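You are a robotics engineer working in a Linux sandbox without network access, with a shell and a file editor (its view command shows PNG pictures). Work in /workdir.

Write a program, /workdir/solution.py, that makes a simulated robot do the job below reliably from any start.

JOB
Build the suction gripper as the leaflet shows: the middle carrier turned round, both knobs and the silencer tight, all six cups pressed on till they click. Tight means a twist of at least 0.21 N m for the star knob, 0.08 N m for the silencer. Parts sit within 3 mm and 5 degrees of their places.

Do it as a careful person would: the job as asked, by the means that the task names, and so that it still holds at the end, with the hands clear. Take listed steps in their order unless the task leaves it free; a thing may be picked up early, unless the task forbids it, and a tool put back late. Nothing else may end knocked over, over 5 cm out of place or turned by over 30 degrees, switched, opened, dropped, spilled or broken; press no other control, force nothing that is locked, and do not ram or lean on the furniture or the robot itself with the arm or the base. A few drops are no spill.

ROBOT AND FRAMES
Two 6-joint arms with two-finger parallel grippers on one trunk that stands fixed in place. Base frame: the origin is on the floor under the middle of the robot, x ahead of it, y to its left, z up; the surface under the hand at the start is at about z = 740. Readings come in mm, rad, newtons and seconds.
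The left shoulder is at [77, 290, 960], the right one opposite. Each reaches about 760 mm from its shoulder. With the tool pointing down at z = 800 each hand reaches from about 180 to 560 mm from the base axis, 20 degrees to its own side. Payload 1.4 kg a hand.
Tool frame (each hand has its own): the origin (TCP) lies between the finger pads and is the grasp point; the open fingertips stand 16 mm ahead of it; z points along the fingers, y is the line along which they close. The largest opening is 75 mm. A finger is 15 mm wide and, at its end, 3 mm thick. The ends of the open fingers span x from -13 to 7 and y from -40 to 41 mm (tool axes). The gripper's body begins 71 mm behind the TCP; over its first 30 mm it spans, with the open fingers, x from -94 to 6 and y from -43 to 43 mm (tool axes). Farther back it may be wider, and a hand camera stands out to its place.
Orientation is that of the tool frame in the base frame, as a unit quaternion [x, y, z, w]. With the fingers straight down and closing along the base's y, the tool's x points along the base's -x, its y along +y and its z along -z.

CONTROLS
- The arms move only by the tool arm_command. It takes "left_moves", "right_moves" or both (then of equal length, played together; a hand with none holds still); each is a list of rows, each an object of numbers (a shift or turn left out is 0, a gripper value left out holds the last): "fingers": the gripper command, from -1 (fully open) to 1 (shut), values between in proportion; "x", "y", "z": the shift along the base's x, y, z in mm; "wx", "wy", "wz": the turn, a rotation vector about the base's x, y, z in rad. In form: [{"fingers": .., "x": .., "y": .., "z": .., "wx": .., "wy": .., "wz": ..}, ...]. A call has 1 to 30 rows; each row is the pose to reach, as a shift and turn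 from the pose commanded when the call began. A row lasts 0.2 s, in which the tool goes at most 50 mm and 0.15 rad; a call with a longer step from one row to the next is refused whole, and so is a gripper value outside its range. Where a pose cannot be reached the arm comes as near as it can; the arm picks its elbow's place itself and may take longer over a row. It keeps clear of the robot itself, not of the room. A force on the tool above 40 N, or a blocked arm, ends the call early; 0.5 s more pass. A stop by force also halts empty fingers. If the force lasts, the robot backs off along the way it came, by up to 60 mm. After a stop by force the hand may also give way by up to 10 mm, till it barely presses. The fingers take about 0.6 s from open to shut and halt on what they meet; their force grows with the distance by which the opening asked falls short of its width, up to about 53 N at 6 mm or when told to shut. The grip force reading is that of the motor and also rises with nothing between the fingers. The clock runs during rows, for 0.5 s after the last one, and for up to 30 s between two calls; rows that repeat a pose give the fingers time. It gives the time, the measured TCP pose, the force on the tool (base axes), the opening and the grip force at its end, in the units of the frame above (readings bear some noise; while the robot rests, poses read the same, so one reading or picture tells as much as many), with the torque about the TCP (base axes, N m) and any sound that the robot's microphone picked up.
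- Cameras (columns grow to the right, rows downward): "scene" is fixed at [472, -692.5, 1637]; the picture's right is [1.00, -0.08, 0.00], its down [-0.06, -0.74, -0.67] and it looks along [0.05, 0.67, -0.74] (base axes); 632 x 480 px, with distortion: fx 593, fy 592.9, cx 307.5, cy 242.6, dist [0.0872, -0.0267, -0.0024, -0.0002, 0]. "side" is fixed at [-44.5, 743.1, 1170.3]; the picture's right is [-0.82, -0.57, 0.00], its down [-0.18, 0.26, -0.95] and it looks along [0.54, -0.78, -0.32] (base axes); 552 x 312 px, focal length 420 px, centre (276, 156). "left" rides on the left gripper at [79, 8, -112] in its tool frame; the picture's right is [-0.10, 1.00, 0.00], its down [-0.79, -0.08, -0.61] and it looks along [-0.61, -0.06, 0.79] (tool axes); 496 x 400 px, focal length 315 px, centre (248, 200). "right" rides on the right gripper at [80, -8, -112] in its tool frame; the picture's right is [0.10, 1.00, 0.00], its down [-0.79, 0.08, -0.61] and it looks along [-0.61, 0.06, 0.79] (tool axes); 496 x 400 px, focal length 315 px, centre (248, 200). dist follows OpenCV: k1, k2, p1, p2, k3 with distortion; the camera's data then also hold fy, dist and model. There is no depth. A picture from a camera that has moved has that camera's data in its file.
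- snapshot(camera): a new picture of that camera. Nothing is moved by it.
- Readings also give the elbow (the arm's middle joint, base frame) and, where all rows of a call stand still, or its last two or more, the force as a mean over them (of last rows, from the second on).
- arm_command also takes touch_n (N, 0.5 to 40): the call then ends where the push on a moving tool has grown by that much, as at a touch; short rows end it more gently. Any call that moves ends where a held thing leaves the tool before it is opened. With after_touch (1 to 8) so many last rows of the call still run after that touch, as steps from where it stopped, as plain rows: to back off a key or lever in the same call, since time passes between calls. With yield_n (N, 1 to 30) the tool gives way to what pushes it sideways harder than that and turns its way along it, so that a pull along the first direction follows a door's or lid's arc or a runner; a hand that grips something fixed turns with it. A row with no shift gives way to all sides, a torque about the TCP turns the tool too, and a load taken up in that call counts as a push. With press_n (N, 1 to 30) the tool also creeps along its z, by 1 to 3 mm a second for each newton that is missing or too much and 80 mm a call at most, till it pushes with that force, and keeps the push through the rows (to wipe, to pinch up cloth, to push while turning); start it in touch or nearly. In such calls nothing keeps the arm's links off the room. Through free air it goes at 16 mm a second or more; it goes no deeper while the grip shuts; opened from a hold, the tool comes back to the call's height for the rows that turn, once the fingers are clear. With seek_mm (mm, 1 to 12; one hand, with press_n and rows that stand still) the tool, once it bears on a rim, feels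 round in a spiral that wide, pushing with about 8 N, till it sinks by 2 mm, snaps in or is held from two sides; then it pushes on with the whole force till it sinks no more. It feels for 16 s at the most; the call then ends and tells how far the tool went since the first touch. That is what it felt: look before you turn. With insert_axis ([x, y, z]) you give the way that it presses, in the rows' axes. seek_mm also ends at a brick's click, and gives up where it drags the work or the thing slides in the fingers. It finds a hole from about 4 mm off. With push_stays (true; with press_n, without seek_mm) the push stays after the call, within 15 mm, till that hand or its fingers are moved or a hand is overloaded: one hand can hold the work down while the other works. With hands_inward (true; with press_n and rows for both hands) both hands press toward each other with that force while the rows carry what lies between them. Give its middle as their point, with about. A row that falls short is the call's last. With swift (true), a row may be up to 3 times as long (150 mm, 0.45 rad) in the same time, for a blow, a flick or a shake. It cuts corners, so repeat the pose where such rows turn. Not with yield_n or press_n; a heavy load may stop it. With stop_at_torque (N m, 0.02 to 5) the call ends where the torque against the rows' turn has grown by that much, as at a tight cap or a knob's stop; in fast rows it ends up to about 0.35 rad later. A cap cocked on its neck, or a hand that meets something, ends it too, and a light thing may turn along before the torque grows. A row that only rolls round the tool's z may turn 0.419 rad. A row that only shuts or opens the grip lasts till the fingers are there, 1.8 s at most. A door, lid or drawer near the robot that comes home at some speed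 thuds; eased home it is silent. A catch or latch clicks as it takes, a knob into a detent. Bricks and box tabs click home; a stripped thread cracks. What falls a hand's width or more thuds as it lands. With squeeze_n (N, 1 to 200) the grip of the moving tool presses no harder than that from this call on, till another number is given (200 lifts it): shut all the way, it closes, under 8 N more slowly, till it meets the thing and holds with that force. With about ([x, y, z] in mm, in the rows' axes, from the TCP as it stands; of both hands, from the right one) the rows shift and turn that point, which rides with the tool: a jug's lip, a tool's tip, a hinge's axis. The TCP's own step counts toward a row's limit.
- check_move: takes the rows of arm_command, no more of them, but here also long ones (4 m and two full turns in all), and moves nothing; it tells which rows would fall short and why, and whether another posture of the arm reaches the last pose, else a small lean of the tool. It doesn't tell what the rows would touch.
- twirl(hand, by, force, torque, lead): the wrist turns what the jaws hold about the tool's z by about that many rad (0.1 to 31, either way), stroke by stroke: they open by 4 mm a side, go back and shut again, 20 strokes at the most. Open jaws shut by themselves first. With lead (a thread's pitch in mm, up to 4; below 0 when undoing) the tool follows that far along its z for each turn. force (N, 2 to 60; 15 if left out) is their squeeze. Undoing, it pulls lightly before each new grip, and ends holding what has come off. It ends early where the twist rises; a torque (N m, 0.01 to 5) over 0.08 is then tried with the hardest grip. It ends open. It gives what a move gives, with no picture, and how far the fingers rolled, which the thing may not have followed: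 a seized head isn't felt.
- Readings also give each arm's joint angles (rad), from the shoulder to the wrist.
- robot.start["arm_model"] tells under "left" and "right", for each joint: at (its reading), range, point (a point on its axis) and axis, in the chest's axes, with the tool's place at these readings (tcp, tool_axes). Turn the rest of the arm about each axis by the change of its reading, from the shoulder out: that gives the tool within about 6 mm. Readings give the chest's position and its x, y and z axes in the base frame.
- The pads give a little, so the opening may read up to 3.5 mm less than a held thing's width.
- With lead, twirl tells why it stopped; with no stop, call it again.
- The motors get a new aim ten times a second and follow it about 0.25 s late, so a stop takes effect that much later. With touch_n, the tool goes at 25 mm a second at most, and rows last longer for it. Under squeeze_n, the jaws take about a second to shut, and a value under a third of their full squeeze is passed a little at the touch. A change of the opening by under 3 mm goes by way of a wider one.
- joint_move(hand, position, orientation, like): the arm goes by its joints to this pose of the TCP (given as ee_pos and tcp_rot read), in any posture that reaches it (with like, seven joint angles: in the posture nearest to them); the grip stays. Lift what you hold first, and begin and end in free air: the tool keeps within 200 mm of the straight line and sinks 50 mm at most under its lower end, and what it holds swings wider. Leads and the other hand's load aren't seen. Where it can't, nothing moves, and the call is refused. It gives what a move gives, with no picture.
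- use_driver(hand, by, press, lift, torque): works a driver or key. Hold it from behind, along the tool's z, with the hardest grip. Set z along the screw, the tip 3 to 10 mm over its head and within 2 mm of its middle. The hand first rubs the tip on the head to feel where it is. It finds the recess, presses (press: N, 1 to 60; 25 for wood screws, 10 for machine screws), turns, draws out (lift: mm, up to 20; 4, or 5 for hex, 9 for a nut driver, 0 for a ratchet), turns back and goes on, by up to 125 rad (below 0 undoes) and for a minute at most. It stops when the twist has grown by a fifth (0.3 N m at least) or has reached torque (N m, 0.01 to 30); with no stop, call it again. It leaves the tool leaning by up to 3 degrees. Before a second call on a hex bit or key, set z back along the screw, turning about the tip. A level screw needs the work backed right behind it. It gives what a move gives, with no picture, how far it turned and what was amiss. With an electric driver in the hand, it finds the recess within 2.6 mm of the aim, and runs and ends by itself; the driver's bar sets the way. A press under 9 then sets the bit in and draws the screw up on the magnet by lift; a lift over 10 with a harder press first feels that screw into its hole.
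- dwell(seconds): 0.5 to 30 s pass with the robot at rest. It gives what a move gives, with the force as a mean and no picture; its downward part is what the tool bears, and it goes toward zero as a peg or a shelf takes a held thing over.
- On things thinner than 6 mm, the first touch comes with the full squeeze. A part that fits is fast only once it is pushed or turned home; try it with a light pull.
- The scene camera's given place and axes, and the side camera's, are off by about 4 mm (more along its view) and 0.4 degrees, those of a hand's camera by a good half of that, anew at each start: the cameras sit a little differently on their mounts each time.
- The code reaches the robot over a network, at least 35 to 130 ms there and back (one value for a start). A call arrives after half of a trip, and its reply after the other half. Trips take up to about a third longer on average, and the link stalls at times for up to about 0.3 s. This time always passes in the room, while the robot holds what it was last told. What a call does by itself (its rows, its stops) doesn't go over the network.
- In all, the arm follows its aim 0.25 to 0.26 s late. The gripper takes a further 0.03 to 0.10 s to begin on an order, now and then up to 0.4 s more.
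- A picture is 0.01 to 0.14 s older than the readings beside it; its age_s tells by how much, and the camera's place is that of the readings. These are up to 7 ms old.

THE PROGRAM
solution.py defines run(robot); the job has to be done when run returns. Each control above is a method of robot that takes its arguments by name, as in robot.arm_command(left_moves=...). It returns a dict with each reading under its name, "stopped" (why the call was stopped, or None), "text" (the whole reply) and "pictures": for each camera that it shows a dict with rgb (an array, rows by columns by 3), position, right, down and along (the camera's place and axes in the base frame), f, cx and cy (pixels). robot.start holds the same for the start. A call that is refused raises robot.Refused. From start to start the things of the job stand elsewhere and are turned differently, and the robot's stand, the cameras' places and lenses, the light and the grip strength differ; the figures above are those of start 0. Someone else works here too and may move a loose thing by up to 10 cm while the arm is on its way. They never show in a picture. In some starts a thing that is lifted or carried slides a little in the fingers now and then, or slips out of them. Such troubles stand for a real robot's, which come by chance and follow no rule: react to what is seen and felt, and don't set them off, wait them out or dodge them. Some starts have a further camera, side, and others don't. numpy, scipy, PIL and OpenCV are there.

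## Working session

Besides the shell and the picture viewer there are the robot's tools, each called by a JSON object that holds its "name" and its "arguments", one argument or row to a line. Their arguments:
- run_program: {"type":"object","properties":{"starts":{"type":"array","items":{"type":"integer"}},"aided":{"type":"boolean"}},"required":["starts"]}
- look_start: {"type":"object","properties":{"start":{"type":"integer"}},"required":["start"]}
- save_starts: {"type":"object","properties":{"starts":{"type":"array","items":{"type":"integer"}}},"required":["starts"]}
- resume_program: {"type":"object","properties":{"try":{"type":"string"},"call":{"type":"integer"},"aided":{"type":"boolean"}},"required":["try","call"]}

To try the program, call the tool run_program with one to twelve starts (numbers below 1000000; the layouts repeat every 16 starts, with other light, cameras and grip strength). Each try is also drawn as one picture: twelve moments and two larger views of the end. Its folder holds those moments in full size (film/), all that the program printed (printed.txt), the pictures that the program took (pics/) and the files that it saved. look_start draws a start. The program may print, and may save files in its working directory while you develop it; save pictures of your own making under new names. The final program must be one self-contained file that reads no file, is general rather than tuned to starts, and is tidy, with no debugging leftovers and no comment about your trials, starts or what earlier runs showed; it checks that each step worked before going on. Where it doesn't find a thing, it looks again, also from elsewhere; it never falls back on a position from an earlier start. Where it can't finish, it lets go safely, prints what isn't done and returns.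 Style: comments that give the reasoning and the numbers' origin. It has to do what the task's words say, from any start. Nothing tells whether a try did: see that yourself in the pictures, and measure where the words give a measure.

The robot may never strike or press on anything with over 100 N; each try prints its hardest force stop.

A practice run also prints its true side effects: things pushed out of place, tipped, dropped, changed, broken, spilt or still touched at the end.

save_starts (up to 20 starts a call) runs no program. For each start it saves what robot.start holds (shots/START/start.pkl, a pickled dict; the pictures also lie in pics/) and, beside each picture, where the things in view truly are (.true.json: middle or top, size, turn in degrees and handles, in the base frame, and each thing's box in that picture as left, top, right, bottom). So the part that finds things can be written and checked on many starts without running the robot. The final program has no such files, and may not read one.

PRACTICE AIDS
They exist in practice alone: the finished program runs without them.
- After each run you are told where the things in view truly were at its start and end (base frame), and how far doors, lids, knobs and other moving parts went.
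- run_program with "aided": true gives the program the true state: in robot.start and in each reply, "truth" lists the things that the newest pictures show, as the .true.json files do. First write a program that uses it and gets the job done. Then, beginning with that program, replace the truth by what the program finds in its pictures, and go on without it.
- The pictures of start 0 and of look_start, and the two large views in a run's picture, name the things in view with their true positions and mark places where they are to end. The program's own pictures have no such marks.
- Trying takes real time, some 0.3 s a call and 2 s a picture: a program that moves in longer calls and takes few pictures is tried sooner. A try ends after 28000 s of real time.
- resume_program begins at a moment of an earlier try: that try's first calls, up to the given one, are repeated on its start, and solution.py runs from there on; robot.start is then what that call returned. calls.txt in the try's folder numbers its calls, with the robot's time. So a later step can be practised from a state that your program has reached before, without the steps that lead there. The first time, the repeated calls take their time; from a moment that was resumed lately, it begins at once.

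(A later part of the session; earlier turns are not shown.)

```bash
cd /workdir; ls; wc -l src/*.py; cat src/m0_head.py src/m1_shapes.py src/m2_view.py
```

```text
a1.py
a2.py
a3.py
a4.py
b1.py
b2.py
ba.pkl
ba.py
ba0.py
ba2.py
base0.py
bfit.pkl
body.py
body2.py
build.py
c1.py
c2.py
c3.py
c4.py
d1.py
d2.py
d3.py
dv.py
e1.py
e2.py
f1.py
geo.json
geo.py
k1.pkl
k1.py
k2.py
k3.py
k4.py
k5.py
k6.pkl
k6.py
k7.py
k8.py
kdata.pkl
kin.py
mont.py
p1.py
p2.py
p3.py
pfit.pkl
pics
runs
s1.py
s2.py
s3.py
shots
show.py
solution.py
src
start0
t1.py
t2.py
t3.py
t4.py
t5.py
t6.py
t7.py
t8.py
t9.py
v
vis.py
z1.py
zoom.py
   43 src/a_kin.py
   91 src/m0_head.py
  177 src/m1_shapes.py
  183 src/m2_view.py
   58 src/m3_find.py
  244 src/m4_arm.py
   98 src/m5_bench.py
  143 src/m6_plan.py
  253 src/m7_job.py
   45 src/x_arm.py
   81 src/z_dev.py
 1416 total
"""Builds the suction gripper of the leaflet: carriers, clamp bar, star knobs, silencer and cups.

The arms are soft and their readings are off by several degrees, so nothing is placed by readings alone.
Outline models of the parts are fitted to the hand cameras' pictures, the bolted-down base serves as the
calibration target, and the last millimetre of each joint is found by touch.

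Lengths are in mm, angles in rad, forces in N. A pose is a 4 x 4 matrix.
"""
import itertools

import cv2
import numpy as np
from scipy.spatial.transform import Rotation

DEG = np.pi / 180
UP = np.array([0., 0., 1.])


# ---------------------------------------------------------------- poses

def rot(axis, angle):
    """Rotation about the x (0), y (1) or z (2) axis."""
    c, s = np.cos(angle), np.sin(angle)
    i, j = (axis + 1) % 3, (axis + 2) % 3
    R = np.eye(3)
    R[i, i], R[i, j], R[j, i], R[j, j] = c, -s, s, c
    return R


def frame(R=np.eye(3), p=(0, 0, 0)):
    T = np.eye(4)
    T[:3, :3], T[:3, 3] = R, p
    return T


def flat(x, y, z, yaw=0.):
    return frame(rot(2, yaw), (x, y, z))


def from_axes(axes, p):
    """Pose from three axes that are given with few decimals, so not quite square."""
    return frame(Rotation.from_matrix(np.transpose(axes)).as_matrix(), p)


def inv(T):
    return frame(T[:3, :3].T, -T[:3, :3].T @ T[:3, 3])


def apply(T, X):
    return np.asarray(X) @ T[:3, :3].T + T[:3, 3]


def moved(T, shift):
    return frame(T[:3, :3], T[:3, 3] + shift)


def nudge(T, d):
    """T shifted by d[:3] and turned about its own origin by the rotation vector d[3:]."""
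    return frame(Rotation.from_rotvec(d[3:]).as_matrix() @ T[:3, :3], T[:3, 3] + d[:3])


def gap(A, B):
    """The nudge that takes B to A."""
    return np.r_[A[:3, 3] - B[:3, 3], Rotation.from_matrix(A[:3, :3] @ B[:3, :3].T).as_rotvec()]


def yaw_of(T):
    return np.arctan2(T[1, 0] - T[0, 1], T[0, 0] + T[1, 1])


def wrap(angle, period=2 * np.pi):
    return (angle + period / 2) % period - period / 2


def norm(v):
    return np.linalg.norm(v, axis=-1)


def trust(mm, degrees, axes=np.eye(3)):
    """Information matrix of a pose that is known to so many mm and degrees (one number or one per axis)."""
    both = np.kron(np.eye(2), axes)
    return both @ np.diag(np.r_[np.ones(3) * mm, np.ones(3) * degrees * DEG] ** -2.) @ both.T


DOWN = np.diag([-1., 1., -1.])


def hand(heading=0., lean=0., side=0.):
    """Tool orientation: fingers down, leaning so that they point toward the heading, tilted to one side."""
    return rot(2, heading) @ rot(0, side) @ rot(1, -lean) @ DOWN


# ---------------------------------------------------------------- shapes

def ring(x0, x1, y0, y1, z):
    return np.array([[x0, y0, z], [x1, y0, z], [x1, y1, z], [x0, y1, z]], float)


def box(x0, x1, y0, y1, z0, z1):
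    return [(ring(x0, x1, y0, y1, z0), ring(x0, x1, y0, y1, z1))]


def lathe(x, y, *profile, n=24):
    """Cone frustums through the (radius, height) points of the profile; a radius may vary round the rim."""
    a = np.arange(n) * 2 * np.pi / n
    grow = np.cos(np.pi / n) ** -.67        # the polygon then has the circle's mean radius
    rings = [np.c_[x + r * grow * np.cos(a), y + r * grow * np.sin(a), np.full(n, z)] for r, z in profile]
    return [(lo, hi) for lo, hi in zip(rings, rings[1:]) if hi[0, 2] > lo[0, 2]]


def spot(x, y, r, z):
    """A circle drawn on a level face."""
    return lathe(x, y, (r, z), (r, z + .01))


def patch(a, b, c, d, step):
    """Points about a step apart on the quadrangle with the opposite sides a-b and c-d."""
    u, v = ((np.arange(n) + .5) / n for n in (int(norm(a - b) / step) + 1, int(norm(a - c) / step) + 1))
    u, v = u[:, None, None], v[None, :, None]
    return ((a * u + b * (1 - u)) * v + (c * u + d * (1 - u)) * (1 - v)).reshape(-1, 3)


class Shape:
    """A union of convex solids, each spanned by a lower and an upper ring of corners.

    The solids are given by colour. Those named 'unseen' hide what is behind them and are in the way,
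    but their edges are too faint or too rough to fit to; 'lines' have edges but no sure colour; a 'bevel' is
    rounded, so only its rim shows. Wires are bare edges.
    """
    FACES = 26      # 24 sides and two ends at most

    def __init__(self, wires=(), **coloured):
        self.solids = [solid for solids in coloured.values() for solid in solids]
        self.colours = [colour for colour, solids in coloured.items() for _ in solids]
        self.planes = np.zeros((len(self.solids), self.FACES, 4))
        self.planes[:, :, 3] = 1e9
        self.balls = np.zeros((len(self.solids), 4))
        self.samples = None
        corners, edges, k = [], [np.zeros((0, 5), int)], 0
        for s, (lo, hi) in enumerate(self.solids):
            n = len(lo)
            i, j, one = np.arange(n), (np.arange(n) + 1) % n, np.ones(n, int)
            both = np.vstack([lo, hi])
            middle = both.mean(0)
            N = np.vstack([np.cross(hi[j] - lo, hi - lo[j]), np.cross(lo, lo[j]).sum(0), np.cross(hi, hi[j]).sum(0)])
            C = np.vstack([(lo + lo[j] + hi + hi[j]) / 4, lo.mean(0), hi.mean(0)])
            N *= (np.sign(((C - middle) * N).sum(1)) / norm(N))[:, None]
            self.planes[s, :n + 2] = np.c_[N, (N * C).sum(1)]
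            self.balls[s] = np.r_[middle, norm(both - middle).max()]
            if self.colours[s] != 'unseen':
                # An edge is: two corners, the two faces that meet there, and whether it is a sharp one.
                f, sharp = self.FACES * s, one * (self.colours[s] != 'bevel')
                edges.append(np.c_[k + n + i, k + n + j, f + i, (f + n + 1) * one, sharp])
                if norm(hi[0] - lo[0]) > .02:
                    edges.append(np.c_[k + j, k + n + j, f + i, f + j, sharp * (n == 4)])
                    edges.append(np.c_[k + i, k + j, f + i, (f + n) * one, one][sharp > 0])
            corners.append(both)
            k += 2 * n
        for wire in wires:
            i, one = k + np.arange(len(wire) - 1), np.ones(len(wire) - 1, int)
            edges.append(np.c_[i, i + 1, -one, -one, one])
            corners.append(wire)
            k += len(wire)
        self.corners, self.edges = np.vstack(corners), np.vstack(edges)
        self.half = np.ptp(self.corners, axis=0) / 2
        self.middle = self.corners.min(0) + self.half

    def skin(self):
        """Points at most 5 mm apart all over the surface, and the colour at each."""
        if self.samples is None:
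            points, colours = [], []
            for (lo, hi), colour in zip(self.solids, self.colours):
                n = len(lo)
                quads = [(lo[i], lo[i - 1], hi[i], hi[i - 1]) for i in range(0, n, 1 + n // 20)]
                quads += [end[[0, n // 4, 3 * n // 4, n // 2]] for end in (lo, hi)]
                points.append(np.vstack([patch(*quad, 5.) for quad in quads]))
                colours += [colour] * len(points[-1])
            self.samples = np.vstack(points), np.array(colours)
        return self.samples

    def hides(self, eye, X, margin):
        """For each point, whether the shape (grown by the margin) cuts the line of sight to it."""
        length = norm(X - eye)
        ray, centre = (X - eye) / length[:, None], self.balls[:, :3] - eye
        along, radius = ray @ centre.T, self.balls[:, 3] + 2 * abs(margin)
        i, s = np.nonzero((norm(centre) ** 2 - along ** 2 < radius ** 2) & (along - radius < length[:, None]))
        P = self.planes[s]
        slope = np.einsum('kfj,kj->kf', P[:, :, :3], ray[i])
        t = (P[:, :, 3] + margin - P[:, :, :3] @ eye) / np.where(abs(slope) < 1e-9, 1e-9, slope)
        enter, leave = np.where(slope < -1e-9, t, -1e9).max(1), np.where(slope < -1e-9, 1e9, t).min(1)
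        hidden = np.zeros(len(X), bool)
        hidden[i[(enter < leave) & (enter < length[i]) & (leave > 0)]] = True
        return hidden

    def distance(self, X, most):
        """How far the nearest of the points stays outside the shape (never overrated), up to `most`."""
        X = X[(abs(X - self.middle) < self.half + most).all(1)]
        for (lo, hi), planes, ball in zip(self.solids, self.planes, self.balls):
            near = X[((X - ball[:3]) ** 2) @ np.ones(3) < (ball[3] + most) ** 2]
            if len(near):
                most = min(most, (planes[:len(lo) + 2, :3] @ near.T - planes[:len(lo) + 2, 3:]).max(0).min())
        return most


def joined(*parts):
    """One shape made of several, each given with its pose."""
    coloured = {}
    for shape, T in parts:
        for (lo, hi), colour in zip(shape.solids, shape.colours):
            coloured.setdefault(colour, []).append((apply(T, lo), apply(T, hi)))
    return Shape(**coloured)


# All sizes below were measured on the parts in hand camera pictures, to about 0.3 mm.
# The base's frame lies on top of its plate, x toward the ejector; a part's frame lies under its middle.
TABLE, PLATE = 740., 800.           # heights of the mat and of the base's plate
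SLOT, PIN, PIN_TOP = 50.6, 21., 10.8    # the pairs of pins stand at y = 0, +-SLOT and x = +-PIN
STUD, STUD_TOP = 90.2, 40.9
NIPPLE, NIPPLE_TOP = 97.5, 7.4
CARRIER_TOP, STEM = 16., 39.        # the tall stem stands at x = STEM, the short one opposite
BAR_TOP, BOARD_TOP = 12., 10.

POSTS = ([(x, y, 2.6, PIN_TOP) for y in (-SLOT, 0, SLOT) for x in (-PIN, PIN)]
         + [(0, y, 3.6, STUD_TOP) for y in (-STUD, STUD)])
BASE = Shape(
    pale=box(-52.3, 52.3, -105.5, 105.5, -18.6, -3.6),
    dark=box(52.3, 110.9, -12, 12, -23.3, -1) + [s for y in (-SLOT, 0, SLOT) for s in spot(0, y, 7.1, 0)]
    + [s for x, y, r, top in POSTS for s in lathe(x, y, (r, 0), (r, top - 1.1), n=12)],
    brass=lathe(NIPPLE, 0, (4.55, -1), (4.55, NIPPLE_TOP - 1)),
    bevel=[(ring(-52.3, 52.3, -105.5, 105.5, -3.6), ring(-51.15, 51.15, -104.35, 104.35, 0))]
    + [s for x, y, r, top in POSTS + [(NIPPLE, 0, 4.55, NIPPLE_TOP)] for s in lathe(x, y, (r, top - 1.1), (r - 1.1, top), n=12)],
    unseen=box(-56, 56, -56, 56, TABLE - PLATE, -52) + box(-25, 25, -25, 25, -52, -18) + box(63, 83, -36, 0, -21, -3))
CARRIER = Shape(
    grey=box(-50, 50, -11, 11, 0, CARRIER_TOP) + spot(-PIN, 0, 3.1, CARRIER_TOP) + spot(PIN, 0, 3.1, CARRIER_TOP),
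    brass=lathe(-STEM, 0, (6.75, 20), (6.75, 25.7), (3.5, 25.7), (3.5, 32.8), n=16)
    + lathe(STEM, 0, (5.15, 20), (5.15, 43.5), (2.3, 43.5), (2.3, 50.8), n=16),
    unseen=[s for x in (-STEM, STEM) for s in lathe(x, 0, (8.5, CARRIER_TOP), (8.5, 20), n=12)])
BAR = Shape(red=box(-103, 103, -9, 9, 0, BAR_TOP), lines=spot(-STUD, 0, 5.45, BAR_TOP) + spot(STUD, 0, 5.45, BAR_TOP))
STAR = np.tile([17, 15.4, 13.8, 15.4], 6)
KNOB = Shape(dark=lathe(0, 0, (9.6, 0), (9.6, 8.4), (STAR, 8.4), (STAR, 21.1)) + spot(0, 0, 3.85, 22.31),
             brass=spot(0, 0, 6.9, 22.3))
ANY_KNOB = Shape(unseen=lathe(0, 0, (9.6, 0), (9.6, 8.4), (17, 8.4), (17, 22.3)))      # turned nobody knows how
SILENCER = Shape(dark=lathe(0, 0, (11.2, 0), (11.2, 9.95)), pale=lathe(0, 0, (11.2, 9.95), (11.2, 45)))
LARGE_CUP = Shape(blue=lathe(0, 0, (6.75, 0), (6.75, 10), (13.35, 13), (9.35, 17.55), (13.5, 23.3), (13.5, 24)))
SMALL_CUP = Shape(orange=lathe(0, 0, (5.7, 0), (5.7, 8.45), (9.3, 11.5), (7.4, 15.3), (9.3, 18.3), (9.3, 19)))
BOARD_PIECE = Shape(unseen=lathe(0, 0, (34, -BOARD_TOP), (34, 0)))      # the part of the peg board under one cup

# The hand cameras in their tool frames, and the rim of a finger as they see it (y from the pad outward).
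MOUNT = {side: from_axes([[-.097 * s, .9952, 0], [-.787, -.077 * s, -.612], [-.609, -.06 * s, .7908]], [79.5, 7.8 * s, -111.4])
         for side, s in (('left', 1), ('right', -1))}
FINGER_RIM = np.array([[5.78, 23.96, -51.66], [5.7, 7.69, -12.5], [5.54, 2.7, 15.62], [4.69, 0, 15.42],
                       [-7.12, -.34, 12.72], [-45.84, 1.36, -29.31]])
# Cuts through a finger: z, the x of its back edge, its thickness. Its front edge runs straight at x = 5.7.
FINGER_CUTS = [(-66, -90, 24), (-52, -90, 24), (-40, -56, 17), (-12.5, -31, 7.7), (15.6, -5, 2.7)]
GRIPPERS = {}


def gripper(opening):
    """The hand in its tool frame: body, motor, camera and the two wedge-shaped fingers."""
    half = round(opening) / 2
    if half not in GRIPPERS:
        solids = box(-94, 6, -43, 43, -100, -62) + box(-74, -14, -30, 30, -190, -100) + box(70, 103, -19, 19, -137, -105)
        for side in (-1, 1):
            cuts = [ring(back, 5.7, side * half, side * (half + thick), z) for z, back, thick in FINGER_CUTS]
            solids += zip(cuts, cuts[1:])
        GRIPPERS[half] = Shape(unseen=solids[:2] + solids[3:]), Shape(unseen=solids)
    return GRIPPERS[half]


# ---------------------------------------------------------------- pictures

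MAT = np.array([96., 124., 105.])       # the mat's colour where the base's plate looks plain grey


class Fit:
    """A pose found in a picture: its information matrix, and how many of the outline's points lie on edges."""

    def __init__(self, pose, information=np.zeros((6, 6)), hits=0, points=0):
        self.pose, self.information, self.hits, self.score = pose, information, hits, 0.
        self.share = hits / max(points, 1)
        self.merit = self.share * hits ** .3        # a good share counts for more the longer the outline is


class View:
    """A picture and the pose of its camera. `cover` lists (shape, pose) of what is known to block the sight."""
    PAD = 100

    def __init__(self, picture, pose=None, cover=()):
        self.rgb = picture['rgb']
        self.size = np.array(self.rgb.shape[1::-1])
        self.pose = from_axes([picture[k] for k in ('right', 'down', 'along')], picture['position']) if pose is None else pose
        self.f = np.array([picture['f'], picture.get('fy', picture['f'])])
        self.c = np.array([picture['cx'], picture['cy']]) - .5
        self.dist = np.array(picture.get('dist', np.zeros(5)), float)
        self.cover = list(cover)
        self.smooth = cv2.GaussianBlur(self.rgb.astype(np.float32), (0, 0), .6)
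        self.gx, self.gy = cv2.Scharr(self.smooth, -1, 1, 0) / 32, cv2.Scharr(self.smooth, -1, 0, 1) / 32
        self.responses, self.masks = {}, None

    def project(self, X):
        P = apply(inv(self.pose), X)
        x, y = (P[..., i] / np.maximum(P[..., 2], 5.) for i in (0, 1))
        k1, k2, p1, p2, k3 = self.dist
        r = np.minimum(x * x + y * y, 1.)
        return np.stack([x * k + 2 * p1 * x * y + p2 * (r + 2 * x * x),
                         y * k + 2 * p2 * x * y + p1 * (r + 2 * y * y)], -1) * self.f + self.c

    def on_level(self, pixel, z):
        """The point at height z that shows at this pixel."""
        K = np.array([[self.f[0], 0, self.c[0]], [0, self.f[1], self.c[1]], [0, 0, 1]])
        ray = self.pose[:3, :3] @ np.r_[cv2.undistortPoints(np.array([[pixel]], float), K, self.dist).ravel(), 1]
        return self.pose[:3, 3] + ray * (z - self.pose[2, 3]) / min(ray[2], -.01)

    def visible(self, shape, T, X, others, bare=False):
        """Which of the shape's points X show; `bare` asks as if the picture had no rim and nothing in front."""
        W, eye = apply(T, X), self.pose[:3, 3]
        uv = self.project(W)
        ok = (((uv > 3) & (uv < self.size - 4)).all(1) & (apply(inv(self.pose), W)[:, 2] > 20)) | bare
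        blockers = [] if bare else [(s, U, 1.) for s, U in self.cover] + [(s, U, .3) for s, U in others]
        for blocker, U, margin in [(shape, T, -.08)] + blockers:
            ok[ok] = ~blocker.hides(apply(inv(U), eye), apply(inv(U), W[ok]), margin)
        return ok

    def outline(self, shape, T, others, spacing=2., bare=False):
        """Visible points on the shape's rims and sharp edges, some pixels apart, and the edges' directions."""
        planes = shape.planes.reshape(-1, 4)
        front = np.r_[planes[:, :3] @ apply(inv(T), self.pose[:3, 3]) > planes[:, 3], True]
        a, b, f, g, sharp = shape.edges.T
        keep = (front[f] != front[g]) | (front[f] & (sharp > 0))
        A, B = shape.corners[a[keep]], shape.corners[b[keep]]
        length = np.minimum(norm(self.project(apply(T, A)) - self.project(apply(T, B))), 900) + 1e-9
        end = np.cumsum(length)
        along = np.arange(spacing / 2, end[-1], spacing)
        e = np.searchsorted(end, along)
        X = B[e] + (A - B)[e] * ((end[e] - along) / length[e])[:, None]
        ok = self.visible(shape, T, X, others, bare)
        D = (A - B)[e[ok]]
        return X[ok], D / norm(D)[:, None]

    def normals(self, T, X, D):
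        uv = self.project(apply(T, X))
        t = self.project(apply(T, X + .1 * D)) - uv
        return uv, np.c_[t[:, 1], -t[:, 0]] / (norm(t)[:, None] + 1e-12)

    def nearest_edges(self, uv, n, reach):
        """Along each normal: the offset and the contrast of the likeliest edge that runs the right way."""
        s = np.arange(-np.ceil(2 * reach) - 1, np.ceil(2 * reach) + 2) / 2
        line = (uv[:, None] + s[:, None] * n[:, None]).astype(np.float32)
        gx, gy = (cv2.remap(g, line, None, cv2.INTER_CUBIC) for g in (self.gx, self.gy))
        nx, ny = n[:, 0, None, None], n[:, 1, None, None]
        across, askew = norm(gx * nx + gy * ny), norm(gx * ny - gy * nx)
        before, here, after = across[:, :-2], across[:, 1:-1], across[:, 2:]
        peak = (here >= before) & (here > after) & (here > 4) & (askew[:, 1:-1] < .6 * here)    # grain stays under 4
        offset = s[1:-1] + peak * .25 * (before - after) / np.minimum(before + after - 2 * here, -1e-6)
        score = peak * np.sqrt(here) * np.exp(-1.5 * (offset / reach) ** 2)
        best = np.arange(len(uv)), score.argmax(1)
        return offset[best], here[best] * (score[best] > 0)

    def fit(self, shape, T, information, others=(), prior=None, reaches=(5, 4, 3, 2, 1.5, 1.5)):
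        """Pulls the outline onto the picture's edges by robust least squares, with a prior on the pose."""
        prior = T if prior is None else prior
        for k, reach in enumerate(reaches):
            if k % 2 == 0:
                X, D = self.outline(shape, T, others)
                if len(X) < 8:
                    return Fit(T)
            uv, n = self.normals(T, X, D)
            offset, contrast = self.nearest_edges(uv, n, reach)
            goal = uv + offset[:, None] * n
            for _ in range(4):
                W = apply(T, X)
                P = apply(inv(self.pose), W)
                miss = ((goal - self.project(W)) * n).sum(1)
                m = n * self.f / P[:, 2:]
                pull = np.c_[m, -(m * P[:, :2]).sum(1) / P[:, 2]] @ self.pose[:3, :3].T
                J = np.c_[pull, np.cross(W - T[:3, 3], pull)]
                weight = contrast / (contrast + 15) / (1 + (miss / (.3 * reach)) ** 2) / .6 ** 2
                H = J.T @ (J * weight[:, None])
                T = nudge(T, np.linalg.solve(H + information, J.T @ (weight * miss) + information @ gap(prior, T)))
        return Fit(T, H, int(((contrast > 0) & (abs(miss) < .8)).sum()), len(X))

    def response(self, slack):
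        """For eight directions, how clear an edge lies within `slack` pixels of each pixel."""
        if slack not in self.responses:
            maps = []
            for angle in np.arange(8) * np.pi / 8:
                c, s = float(np.cos(angle)), float(np.sin(angle))
                m = np.maximum(norm(self.gx * c + self.gy * s) - norm(self.gx * s - self.gy * c) - 2, 0)
                m = cv2.dilate(m / (m + 12), cv2.getStructuringElement(cv2.MORPH_ELLIPSE, (2 * slack + 1,) * 2))
                maps.append(np.pad(cv2.GaussianBlur(m, (0, 0), 1 + slack / 3), self.PAD))
            self.responses[slack] = maps
        return self.responses[slack]

    def search(self, shape, guesses, reach, information, others=(), slack=3, keep=4, prior=None):
        """Slides each guess's outline over the picture by up to `reach` mm, then fits the best few."""
        reach = int(min(self.PAD, reach * self.f[0] / norm(apply(guesses[0], shape.middle) - self.pose[:3, 3])))
        maps, stride, span, slid = self.response(slack), 1 + (slack > 1), 2 * reach + 1, []
        for T in guesses:
            X, D = self.outline(shape, T, others, spacing=max(2., slack + 1.))
            if len(X) < 8:
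                continue
            uv, n = self.normals(T, X, D)
            ways = np.round(np.arctan2(n[:, 1], n[:, 0]) * 8 / np.pi).astype(int) % 8
            total = sum(maps[way][v:v + span:stride, u:u + span:stride]
                        for (u, v), way in zip(np.round(uv).astype(int) + self.PAD - reach, ways))
            pixels = np.array(np.unravel_index(total.argmax(), total.shape))[::-1] * stride - reach
            depth = apply(inv(self.pose) @ T, X.mean(0))[2]
            slid.append((total.max() / len(X) ** .8, moved(T, self.pose[:3, :2] @ (pixels / self.f * depth)), T))
        slid.sort(key=lambda s: -s[0])
        reaches = (2 * slack + 2, slack + 3, slack + 2, 3, 2, 2, 1.5, 1.5)
        fits = [self.fit(shape, T, information, others, guess if prior is None else prior, reaches) for _, T, guess in slid[:keep]]
        return max(fits, key=lambda f: f.merit, default=Fit(guesses[0]))

    def mask(self, colour):
        """Pixels of a colour, after the mat's green has been used to take out the camera's colour cast."""
        if self.masks is None:
            h, s, v = cv2.split(cv2.cvtColor(self.smooth, cv2.COLOR_RGB2HSV))
            green = (h > 90) & (h < 195) & (s > .15) & (v > 50)
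            mat = np.median(self.smooth[green], 0) if green.mean() > .02 else MAT
            even = (self.smooth * (MAT / mat)).astype(np.float32)
            h, s, v = cv2.split(cv2.cvtColor(even, cv2.COLOR_RGB2HSV))
            greenness = np.log(even + 3) @ [-.5, 1, -.5]        # 0.21 on the mat, 0 on grey
            grey = ((greenness < .11) & (s < .3)) | (v < 55)
            self.masks = dict(
                brass=(h > 28) & (h < 70) & (s > .27) & (v > 55),
                red=((h < 12) | (h > 335)) & (s > .45) & (v > 30),
                orange=(h > 4) & (h < 28) & (s > .45) & (v > 50),
                blue=(h > 200) & (h < 240) & (s > .45) & (v > 40),
                grey=grey, pale=grey & (v > 115), dark=grey & (v < 150))
        return self.masks[colour]

    def paint(self, shape, T, others=(), quick=False):
        """How well the picture has the shape's colours where it should, from 0 to 1."""
        X, colours = (a[::3 if quick else 1] for a in shape.skin())
        ok = ~np.isin(colours, ('unseen', 'lines', 'bevel'))
        ok[ok] = self.visible(shape, T, X[ok], others)
        u, v = np.round(self.project(apply(T, X[ok]))).astype(int).T
        agree = [self.mask(c)[v, u][colours[ok] == c] for c in set(colours[ok])]
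        weights = [len(a) ** .5 for a in agree]
        return np.average([a.mean() for a in agree], weights=weights) if agree else 0.

    def blobs(self, colour, z, smallest, largest):
        """The middles (pixels) of the patches of a colour whose area in mm2, at height z, lies in the range."""
        _, _, stats, middles = cv2.connectedComponentsWithStats(self.mask(colour).astype(np.uint8))
        found = []
        for pixels, middle in zip(stats[1:, cv2.CC_STAT_AREA], middles[1:]):
            point = self.on_level(middle, z)
            if pixels > 2 and smallest < pixels * (apply(inv(self.pose), point)[2] / self.f[0]) ** 2 < largest:
                found.append(middle)
        return found
```

```bash
cd /workdir; cat src/m3_find.py src/m4_arm.py
```

```text
# ---------------------------------------------------------------- finding parts

class Kind:
    """What is known of a sort of part.

    marks:  (colour, point) of the patches that give it away in a picture
    period: the turn about its z after which it looks the same; 0 for a round part
    width:  what the fingers span when they hold it
    grip:   the height at which the pads' middle belongs; the fingertips reach 8.5 mm lower
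    level:  the height that it stands on
    """

    def __init__(self, name, count, shape, marks, period, width, grip, level=TABLE):
        self.name, self.count, self.shape, self.marks = name, count, shape, marks
        self.period, self.width, self.grip, self.level = period, width, grip, level
        self.round = period < np.pi


CARRIERS = Kind('cup carrier', 3, CARRIER, [('brass', (STEM, 0, 33)), ('brass', (-STEM, 0, 25))], 2 * np.pi, 22, 11.5)
BARS = Kind('clamp bar', 1, BAR, [('red', (x, 0, 8)) for x in (0, -40, 40)], np.pi, 18, 10.5)
KNOBS = Kind('star knob', 2, KNOB, [('dark', (0, 0, 15)), ('brass', (0, 0, 22))], np.pi / 3, 34, 15)
SILENCERS = Kind('silencer', 1, SILENCER, [('pale', (0, 0, 29))], 0, 22.4, 34)
LARGE_CUPS = Kind('large suction cup', 3, LARGE_CUP, [('blue', (0, 0, 16))], 0, 27, 16, TABLE + BOARD_TOP)
SMALL_CUPS = Kind('small suction cup', 3, SMALL_CUP, [('orange', (0, 0, 12))], 0, 18.6, 13, TABLE + BOARD_TOP)
KINDS = [BARS, CARRIERS, LARGE_CUPS, SMALL_CUPS, KNOBS, SILENCERS]
AREAS = dict(brass=(15, 700), red=(500, 9000), dark=(400, 3000), pale=(400, 2200), blue=(200, 1400), orange=(80, 800))


def judged(view, shape, fit, others):
    """Gives the fit its score: edges and colours have to agree, and a fair part of the thing has to show."""
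    whole = len(view.outline(shape, fit.pose, (), bare=True)[0])
    fit.score = fit.share * view.paint(shape, fit.pose, others) * min(1., fit.hits / max(.35 * whole, 30))
    return fit


def detect(view, kind, others, z_error):
    """Every part of this kind that the picture shows, the clearest first."""
    found = []
    yaws = np.arange(0, kind.period - .01, min(15 * DEG, kind.period / (4 if kind.round else 36))) if kind.period else [0]
    for colour in sorted({c for c, _ in kind.marks}):
        marks = [np.array(p, float) for c, p in kind.marks if c == colour]
        for pixel in view.blobs(colour, kind.level + marks[0][2], *AREAS[colour]):
            spots = [view.on_level(pixel, kind.level + mark[2]) for mark in marks]
            if not (250 < spots[0][0] < 800 and abs(spots[0][1]) < 520):
                continue
            guesses = [flat(*(at - rot(2, yaw) @ mark), yaw) for at, mark in zip(spots, marks) for yaw in yaws]
            paints = np.array([view.paint(kind.shape, T, quick=True) for T in guesses])
            best = [guesses[i] for i in np.argsort(-paints)[:4] if paints[i] > .3]
            if best:
                fit = view.search(kind.shape, best, 10., trust((20, 20, z_error), (.3, .3, 20)), others, slack=1)
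                found.append(judged(view, kind.shape, fit, others))
    kept = []
    for fit in sorted(found, key=lambda f: -f.score):
        if fit.score > .4 and all(norm(fit.pose[:3, 3] - other.pose[:3, 3]) > kind.width for other in kept):
            kept.append(fit)
    return kept


# ---------------------------------------------------------------- arms

class Setback(Exception):
    """A step has not worked out. Whoever catches this looks again and has another go."""


class Linkage:
    """An arm's kinematics in closed form: swing, shoulder, elbow, wrist pitch, wrist tilt, roll.

    The angles count from an upright, straight arm; lengths and limits come from the robot's own model.
    """

    def __init__(self, start, side):
        model, used = start['arm_model'][side], [0, 1, 3, 4, 5, 6]      # the model's third joint is a dummy
        point = np.array(model['point'])[used] + start['chest position']
        axis = np.array(model['axis'])[used]
        tool = from_axes(model['tool_axes'], np.add(model['tcp'], start['chest position']))
        wrist = point[4] + axis[4] * ((point[5] - point[4]) @ axis[4])
        self.foot = np.r_[point[0, :2], point[1, 2]]
        self.out = norm(point[1] - self.foot)
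        self.upper, self.fore, self.drop = norm(np.diff(np.vstack([point[1:4], wrist]), axis=0))
        self.wrist = apply(inv(tool), wrist)
        self.home = self.ik(tool)
        sense = np.sign((self.jacobian(self.home)[3:].T * axis).sum(1))
        leeway = (np.array(model['range']) - np.array(model['at'])[:, None])[used]
        self.limits = np.sort(self.home[:, None] + sense[:, None] * leeway, axis=1).T

    def fk(self, q):
        pitch = np.cumsum(q[1:4])
        length = np.array([self.upper, self.fore, -self.drop])
        R = rot(2, q[0]) @ rot(1, pitch[2]) @ rot(0, q[4]) @ rot(2, q[5]) @ DOWN
        wrist = self.foot + rot(2, q[0]) @ [self.out + length @ np.sin(pitch), 0, length @ np.cos(pitch)]
        return frame(R, wrist - R @ self.wrist)

    def ik(self, T):
        """Joint angles with the elbow up; out of reach, the elbow comes out as 0."""
        x, y, z = apply(T, self.wrist) - self.foot
        swing = np.arctan2(y, x)
        R = rot(2, -swing) @ T[:3, :3] @ DOWN
        pitch, tilt, roll = np.arctan2(R[0, 2], R[2, 2]), -np.arcsin(R[1, 2]), np.arctan2(R[1, 0], R[1, 1])
        r, h = np.hypot(x, y) - self.out + self.drop * np.sin(pitch), z + self.drop * np.cos(pitch)
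        c = (r * r + h * h - self.upper ** 2 - self.fore ** 2) / (2 * self.upper * self.fore)
        elbow = np.arccos(min(max(c, -1), 1))
        shoulder = np.arctan2(r, h) - np.arctan2(self.fore * np.sin(elbow), self.upper + self.fore * np.cos(elbow))
        return np.array([swing, shoulder, elbow, pitch - shoulder - elbow, tilt, roll])

    def jacobian(self, q):
        T = self.fk(q)
        return np.array([gap(self.fk(q + d), T) for d in np.eye(6) * 1e-5]).T * 1e5


class Arm:
    """One arm with its camera. Poses are true ones, as far as the calibration knows; q is what the motors read."""
    # Measured on the robot: how far each joint trails its aim when it moves, and how hard it pulls (N mm per rad).
    FRICTION = np.array([3.5, 18, 11, 11, 8, 7]) * 1e-3
    STIFFNESS = np.array([80, 80, 80, 10, 10, 10]) * 1e3
    SLACK = np.array([.5, 1.5, .8, 1., 1.5, 3]) * 1e-3      # a joint is left alone for less: about 0.3 mm sideways

    def __init__(self, robot, side):
        self.robot, self.side, self.links = robot, side, Linkage(robot.start, side)
        self.error = np.zeros(9)        # what the six joints' readings lack, and a shift of the whole arm
        self.sightings, self.mount = [], MOUNT[side]
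        self.load, self.hold = None, None       # the thing in the fingers, and its pose in the tool frame
        self.parked = False
        self.read(robot.start)
        self.aim = self.q       # where the motors are aimed, less the sag

    def read(self, reply):
        self.reply, self.opening = reply, reply[self.side + '_gripper_width']
        R = Rotation.from_quat(reply[self.side + '_tcp_rot']).as_matrix()
        self.q = self.links.ik(frame(R, reply[self.side + '_ee_pos']))

    def pose(self, q=None, error=None):
        error = self.error if error is None else error
        return moved(self.links.fk((self.q if q is None else q) + error[:6]), error[6:])

    def joints(self, T):
        return self.links.ik(moved(T, -self.error[6:])) - self.error[:6]

    def outward(self, point):
        """The heading from the shoulder to a point."""
        return np.arctan2(*(point - self.links.foot - self.error[6:])[1::-1])

    def strain(self, T):
        """0 for an easy pose, growing as the elbow straightens or a joint nears its stop; infinite out of reach."""
        q = self.joints(T)
        elbow = min(q[2], q[2] + self.error[2])
        room = min((q - self.links.limits[0]).min(), (self.links.limits[1] - q).min()) - abs(self.error[5])
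        if elbow < .25 or room < .04:
            return np.inf
        return 10 * max(0, .65 - elbow) + 10 * max(0, .2 - room)

    # -------- seeing

    def look(self):
        picture = self.robot.snapshot(camera=self.side)['pictures'][self.side]
        return View(picture, self.pose() @ self.mount, [(gripper(self.opening)[0], self.pose())])

    def find_mount(self):
        """Where the camera really sits, from the outline of the open fingers."""
        view = self.look()
        view.pose, view.cover = MOUNT[self.side], []
        fingers = Shape(wires=[(FINGER_RIM + [0, self.opening / 2, 0]) * [1, s, 1] for s in (-1, 1)])
        guesses = [frame(p=view.pose[:3, 2] * d) for d in (-5, -2.5, 0, 2.5, 5)]
        fit = view.search(fingers, guesses, 7., trust(3, .15), slack=1, prior=np.eye(4))
        note('mount', view, [(fingers, fit)], gap=gap(fit.pose, np.eye(4)))  #dev
        if fit.share > .4:
            self.mount = inv(fit.pose) @ MOUNT[self.side]

    def learn(self, fit, true_pose):
        """Refits the arm's errors to all sightings of the base so far."""
        spread = np.linalg.inv(fit.information + trust(50, 20)) + np.linalg.inv(trust(.7, .25))     # the gears have play
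        self.sightings.append((self.q, inv(self.pose()) @ fit.pose, np.linalg.cholesky(np.linalg.inv(spread)).T))
        # The joints' zeros are off by up to some degrees, but so that the hand is about right at the home pose.
        at_home = self.links.jacobian(self.links.home * [0, 1, 1, 1, 1, 1])[:3]

        def misses(error):
            seen = [weight @ gap(self.pose(q, error) @ seen, true_pose) for q, seen, weight in self.sightings]
            return np.concatenate(seen + [error[:6] / [.01, .02, .02, .07, .04, .04], (error[6:] + at_home @ error[:6]) / 12])

        for _ in range(4):
            miss = misses(self.error)
            J = np.array([misses(self.error + d) - miss for d in np.eye(9) * 1e-5]).T * 1e5
            self.error = self.error - np.linalg.lstsq(J, miss, rcond=None)[0]
        note('learn', side=self.side, error=self.error * np.r_[[1e3] * 6, 1, 1, 1], miss=(misses(self.error) ** 2).sum())  #dev

    # -------- moving

    def play(self, aims, opening=None, **options):
        """Sends the joint aims, one row each, and more rows where a step would be too long for one."""
        rows = [self.aim]
        for aim in aims:
            step = gap(self.links.fk(aim), self.links.fk(rows[-1]))
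            n = int(max(norm(step[:3]) / 45, norm(step[3:]) / .14)) + 1
            rows += list(np.linspace(rows[-1], aim, n + 1)[1:])
        self.parked = False
        for first in range(1, len(rows), 30):
            start = self.links.fk(self.aim)
            moves = [dict(zip(('x', 'y', 'z', 'wx', 'wy', 'wz'), gap(self.links.fk(q), start).tolist()))
                     for q in rows[first:first + 30]]
            if opening is not None:
                moves[0]['fingers'] = float(np.clip(1 - opening / 37.5, -1, 1))
            self.read(self.robot.arm_command(**{self.side + '_moves': moves}, **options))
            self.aim = self.q if self.reply['stopped'] else rows[first:first + 30][-1]
            note('play', side=self.side, aim=self.aim, q=self.q, quiet=True)  #dev
            if self.reply['stopped']:
                return False
        return True

    def leading(self, path):
        """Aims for the path's joint angles, each joint aimed ahead by as much as it trails; and where they end."""
        at, aims = self.q, []
        aim = np.clip(self.aim, at - self.FRICTION, at + self.FRICTION)
        for q in path:
            moves = abs(q - at) > self.SLACK
            aim = np.where(moves, q + self.FRICTION * np.sign(q - at), aim)
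            at = np.where(moves, q, at)
            aims.append(aim)
        return aims, at

    def follow(self, path, rest=1, free=True, **options):
        """Goes through the joint angles of the path. In free air, what it ends short by mends the reckoning."""
        aims, end = self.leading(path)
        if not self.play(aims + aims[-1:] * rest, **options):
            raise Setback('the %s arm was stopped: %s' % (self.side, self.reply['stopped']))
        note('follow', side=self.side, at=end, q=self.q, free=free, n=len(path), path=np.array(path), quiet=True)  #dev
        if free:
            short = end - self.q
            self.aim = self.aim - short + np.clip(short, -.012, .012) / 2       # small misses are half chance

    def line(self, T, step, start=None):
        """Joint angles along the straight way to T, up to `step` mm apart and closer toward the ends."""
        start = self.pose() if start is None else start
        way = gap(T, start)
        return [self.joints(nudge(start, s * way)) for s in eased(max(norm(way[:3]), 300 * norm(way[3:])) / step)]

    def go(self, T, step=10., **options):
        self.follow(self.line(T, step), **options)

    def arc_to(self, T, point):
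        """The turns of the shoulder and the three wrist joints that bring a point of the tool to its place at T."""
        J, here = self.links.jacobian(self.q + self.error[:6]), self.pose()
        J[:3] += np.cross(J[3:].T, here[:3, :3] @ point).T
        step = np.zeros(6)
        step[[1, 3, 4, 5]] = np.linalg.solve(J[np.ix_([0, 1, 2, 5], [1, 3, 4, 5])],
                                             np.r_[apply(T, point) - apply(here, point), gap(T, here)[5]])
        return step

    def trim(self, T, point, roll):
        """Lines the tool up so that the shoulder alone will take it to T.

        With all joints at work the hand lands 1 to 2 mm off, since they jerk each other out of their friction.
        The light wrist joints alone place it to about 0.4 mm.
        """
        way = np.zeros(6)
        for _ in range(8):
            step = self.arc_to(T, point)
            note('trim', step=step * 1e3, lag=(self.aim - self.q) * 1e3, quiet=True)  #dev
            moves = abs(step) > [1, 1, 1, .0018, .0022, .005 if roll else 1]
            if not moves.any():
                break
            again = self.aim + step + .1 * self.FRICTION * way
            afresh = self.q + step + .7 * self.FRICTION * np.sign(step)
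            aim = np.where(moves, np.where(np.sign(step) == way, again, afresh), self.aim)
            way = np.where(moves, np.sign(step), way)
            self.play([(self.aim + aim) / 2, aim])

    def dip(self, T, point, beyond):
        """Lowers the tool by the shoulder alone to T and so many mm beyond; gives how far beyond it has got."""
        lever = norm(self.pose()[:2, 3] - self.links.foot[:2])
        turn = self.arc_to(T, point)[1] + beyond / lever
        self.follow([self.q + [0, s * turn, 0, 0, 0, 0] for s in eased(turn * lever / 2.5)], free=False)
        return (apply(T, point) - apply(self.pose(), point))[2]

    def giving(self, q, point):
        """How far each joint gives way per newton with which a point of the tool bears down."""
        J = self.links.jacobian(q + self.error[:6])
        return -(J[2] + np.cross(J[3:].T, self.pose(q)[:3, :3] @ point)[:, 2]) / self.STIFFNESS

    def bear(self, T, point, force, shake=0., rows=8, **options):
        """Bears straight down toward T. A plain aim below T would bend the soft wrist and push sideways too.

        A shake (mm at the fingertips) circles the wrist's aim, so that a part slides off a chamfer.
        """
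        q = self.joints(T)
        give = force * self.giving(q, point)
        aim = q + give + self.FRICTION * np.clip((q + give - self.q) / self.FRICTION, -1, 1)
        circles = [aim + shake * np.array([0, 0, 0, np.cos(a) / 240, np.sin(a) / 170, 0]) for a in np.arange(12) * np.pi / 3]
        return self.play(list(np.linspace(self.aim, aim, rows + 1)[1:]) + circles * (shake > 0) + [aim] * 2, **options)

    def relax(self, **options):
        """Takes all pressure off the hand."""
        self.play(list(np.linspace(self.aim, self.q, 3)[1:]), **options)

    def fingers(self, opening, **options):
        self.play([self.aim] * 3, opening, **options)


def eased(steps):
    """Shares of a way, from just after 0 to 1, that start and end at half the mean speed."""
    s = np.linspace(0, 1, int(1.3 * steps) + 2)[1:]
    return .5 * s + .25 * (1 - np.cos(np.pi * s))
```

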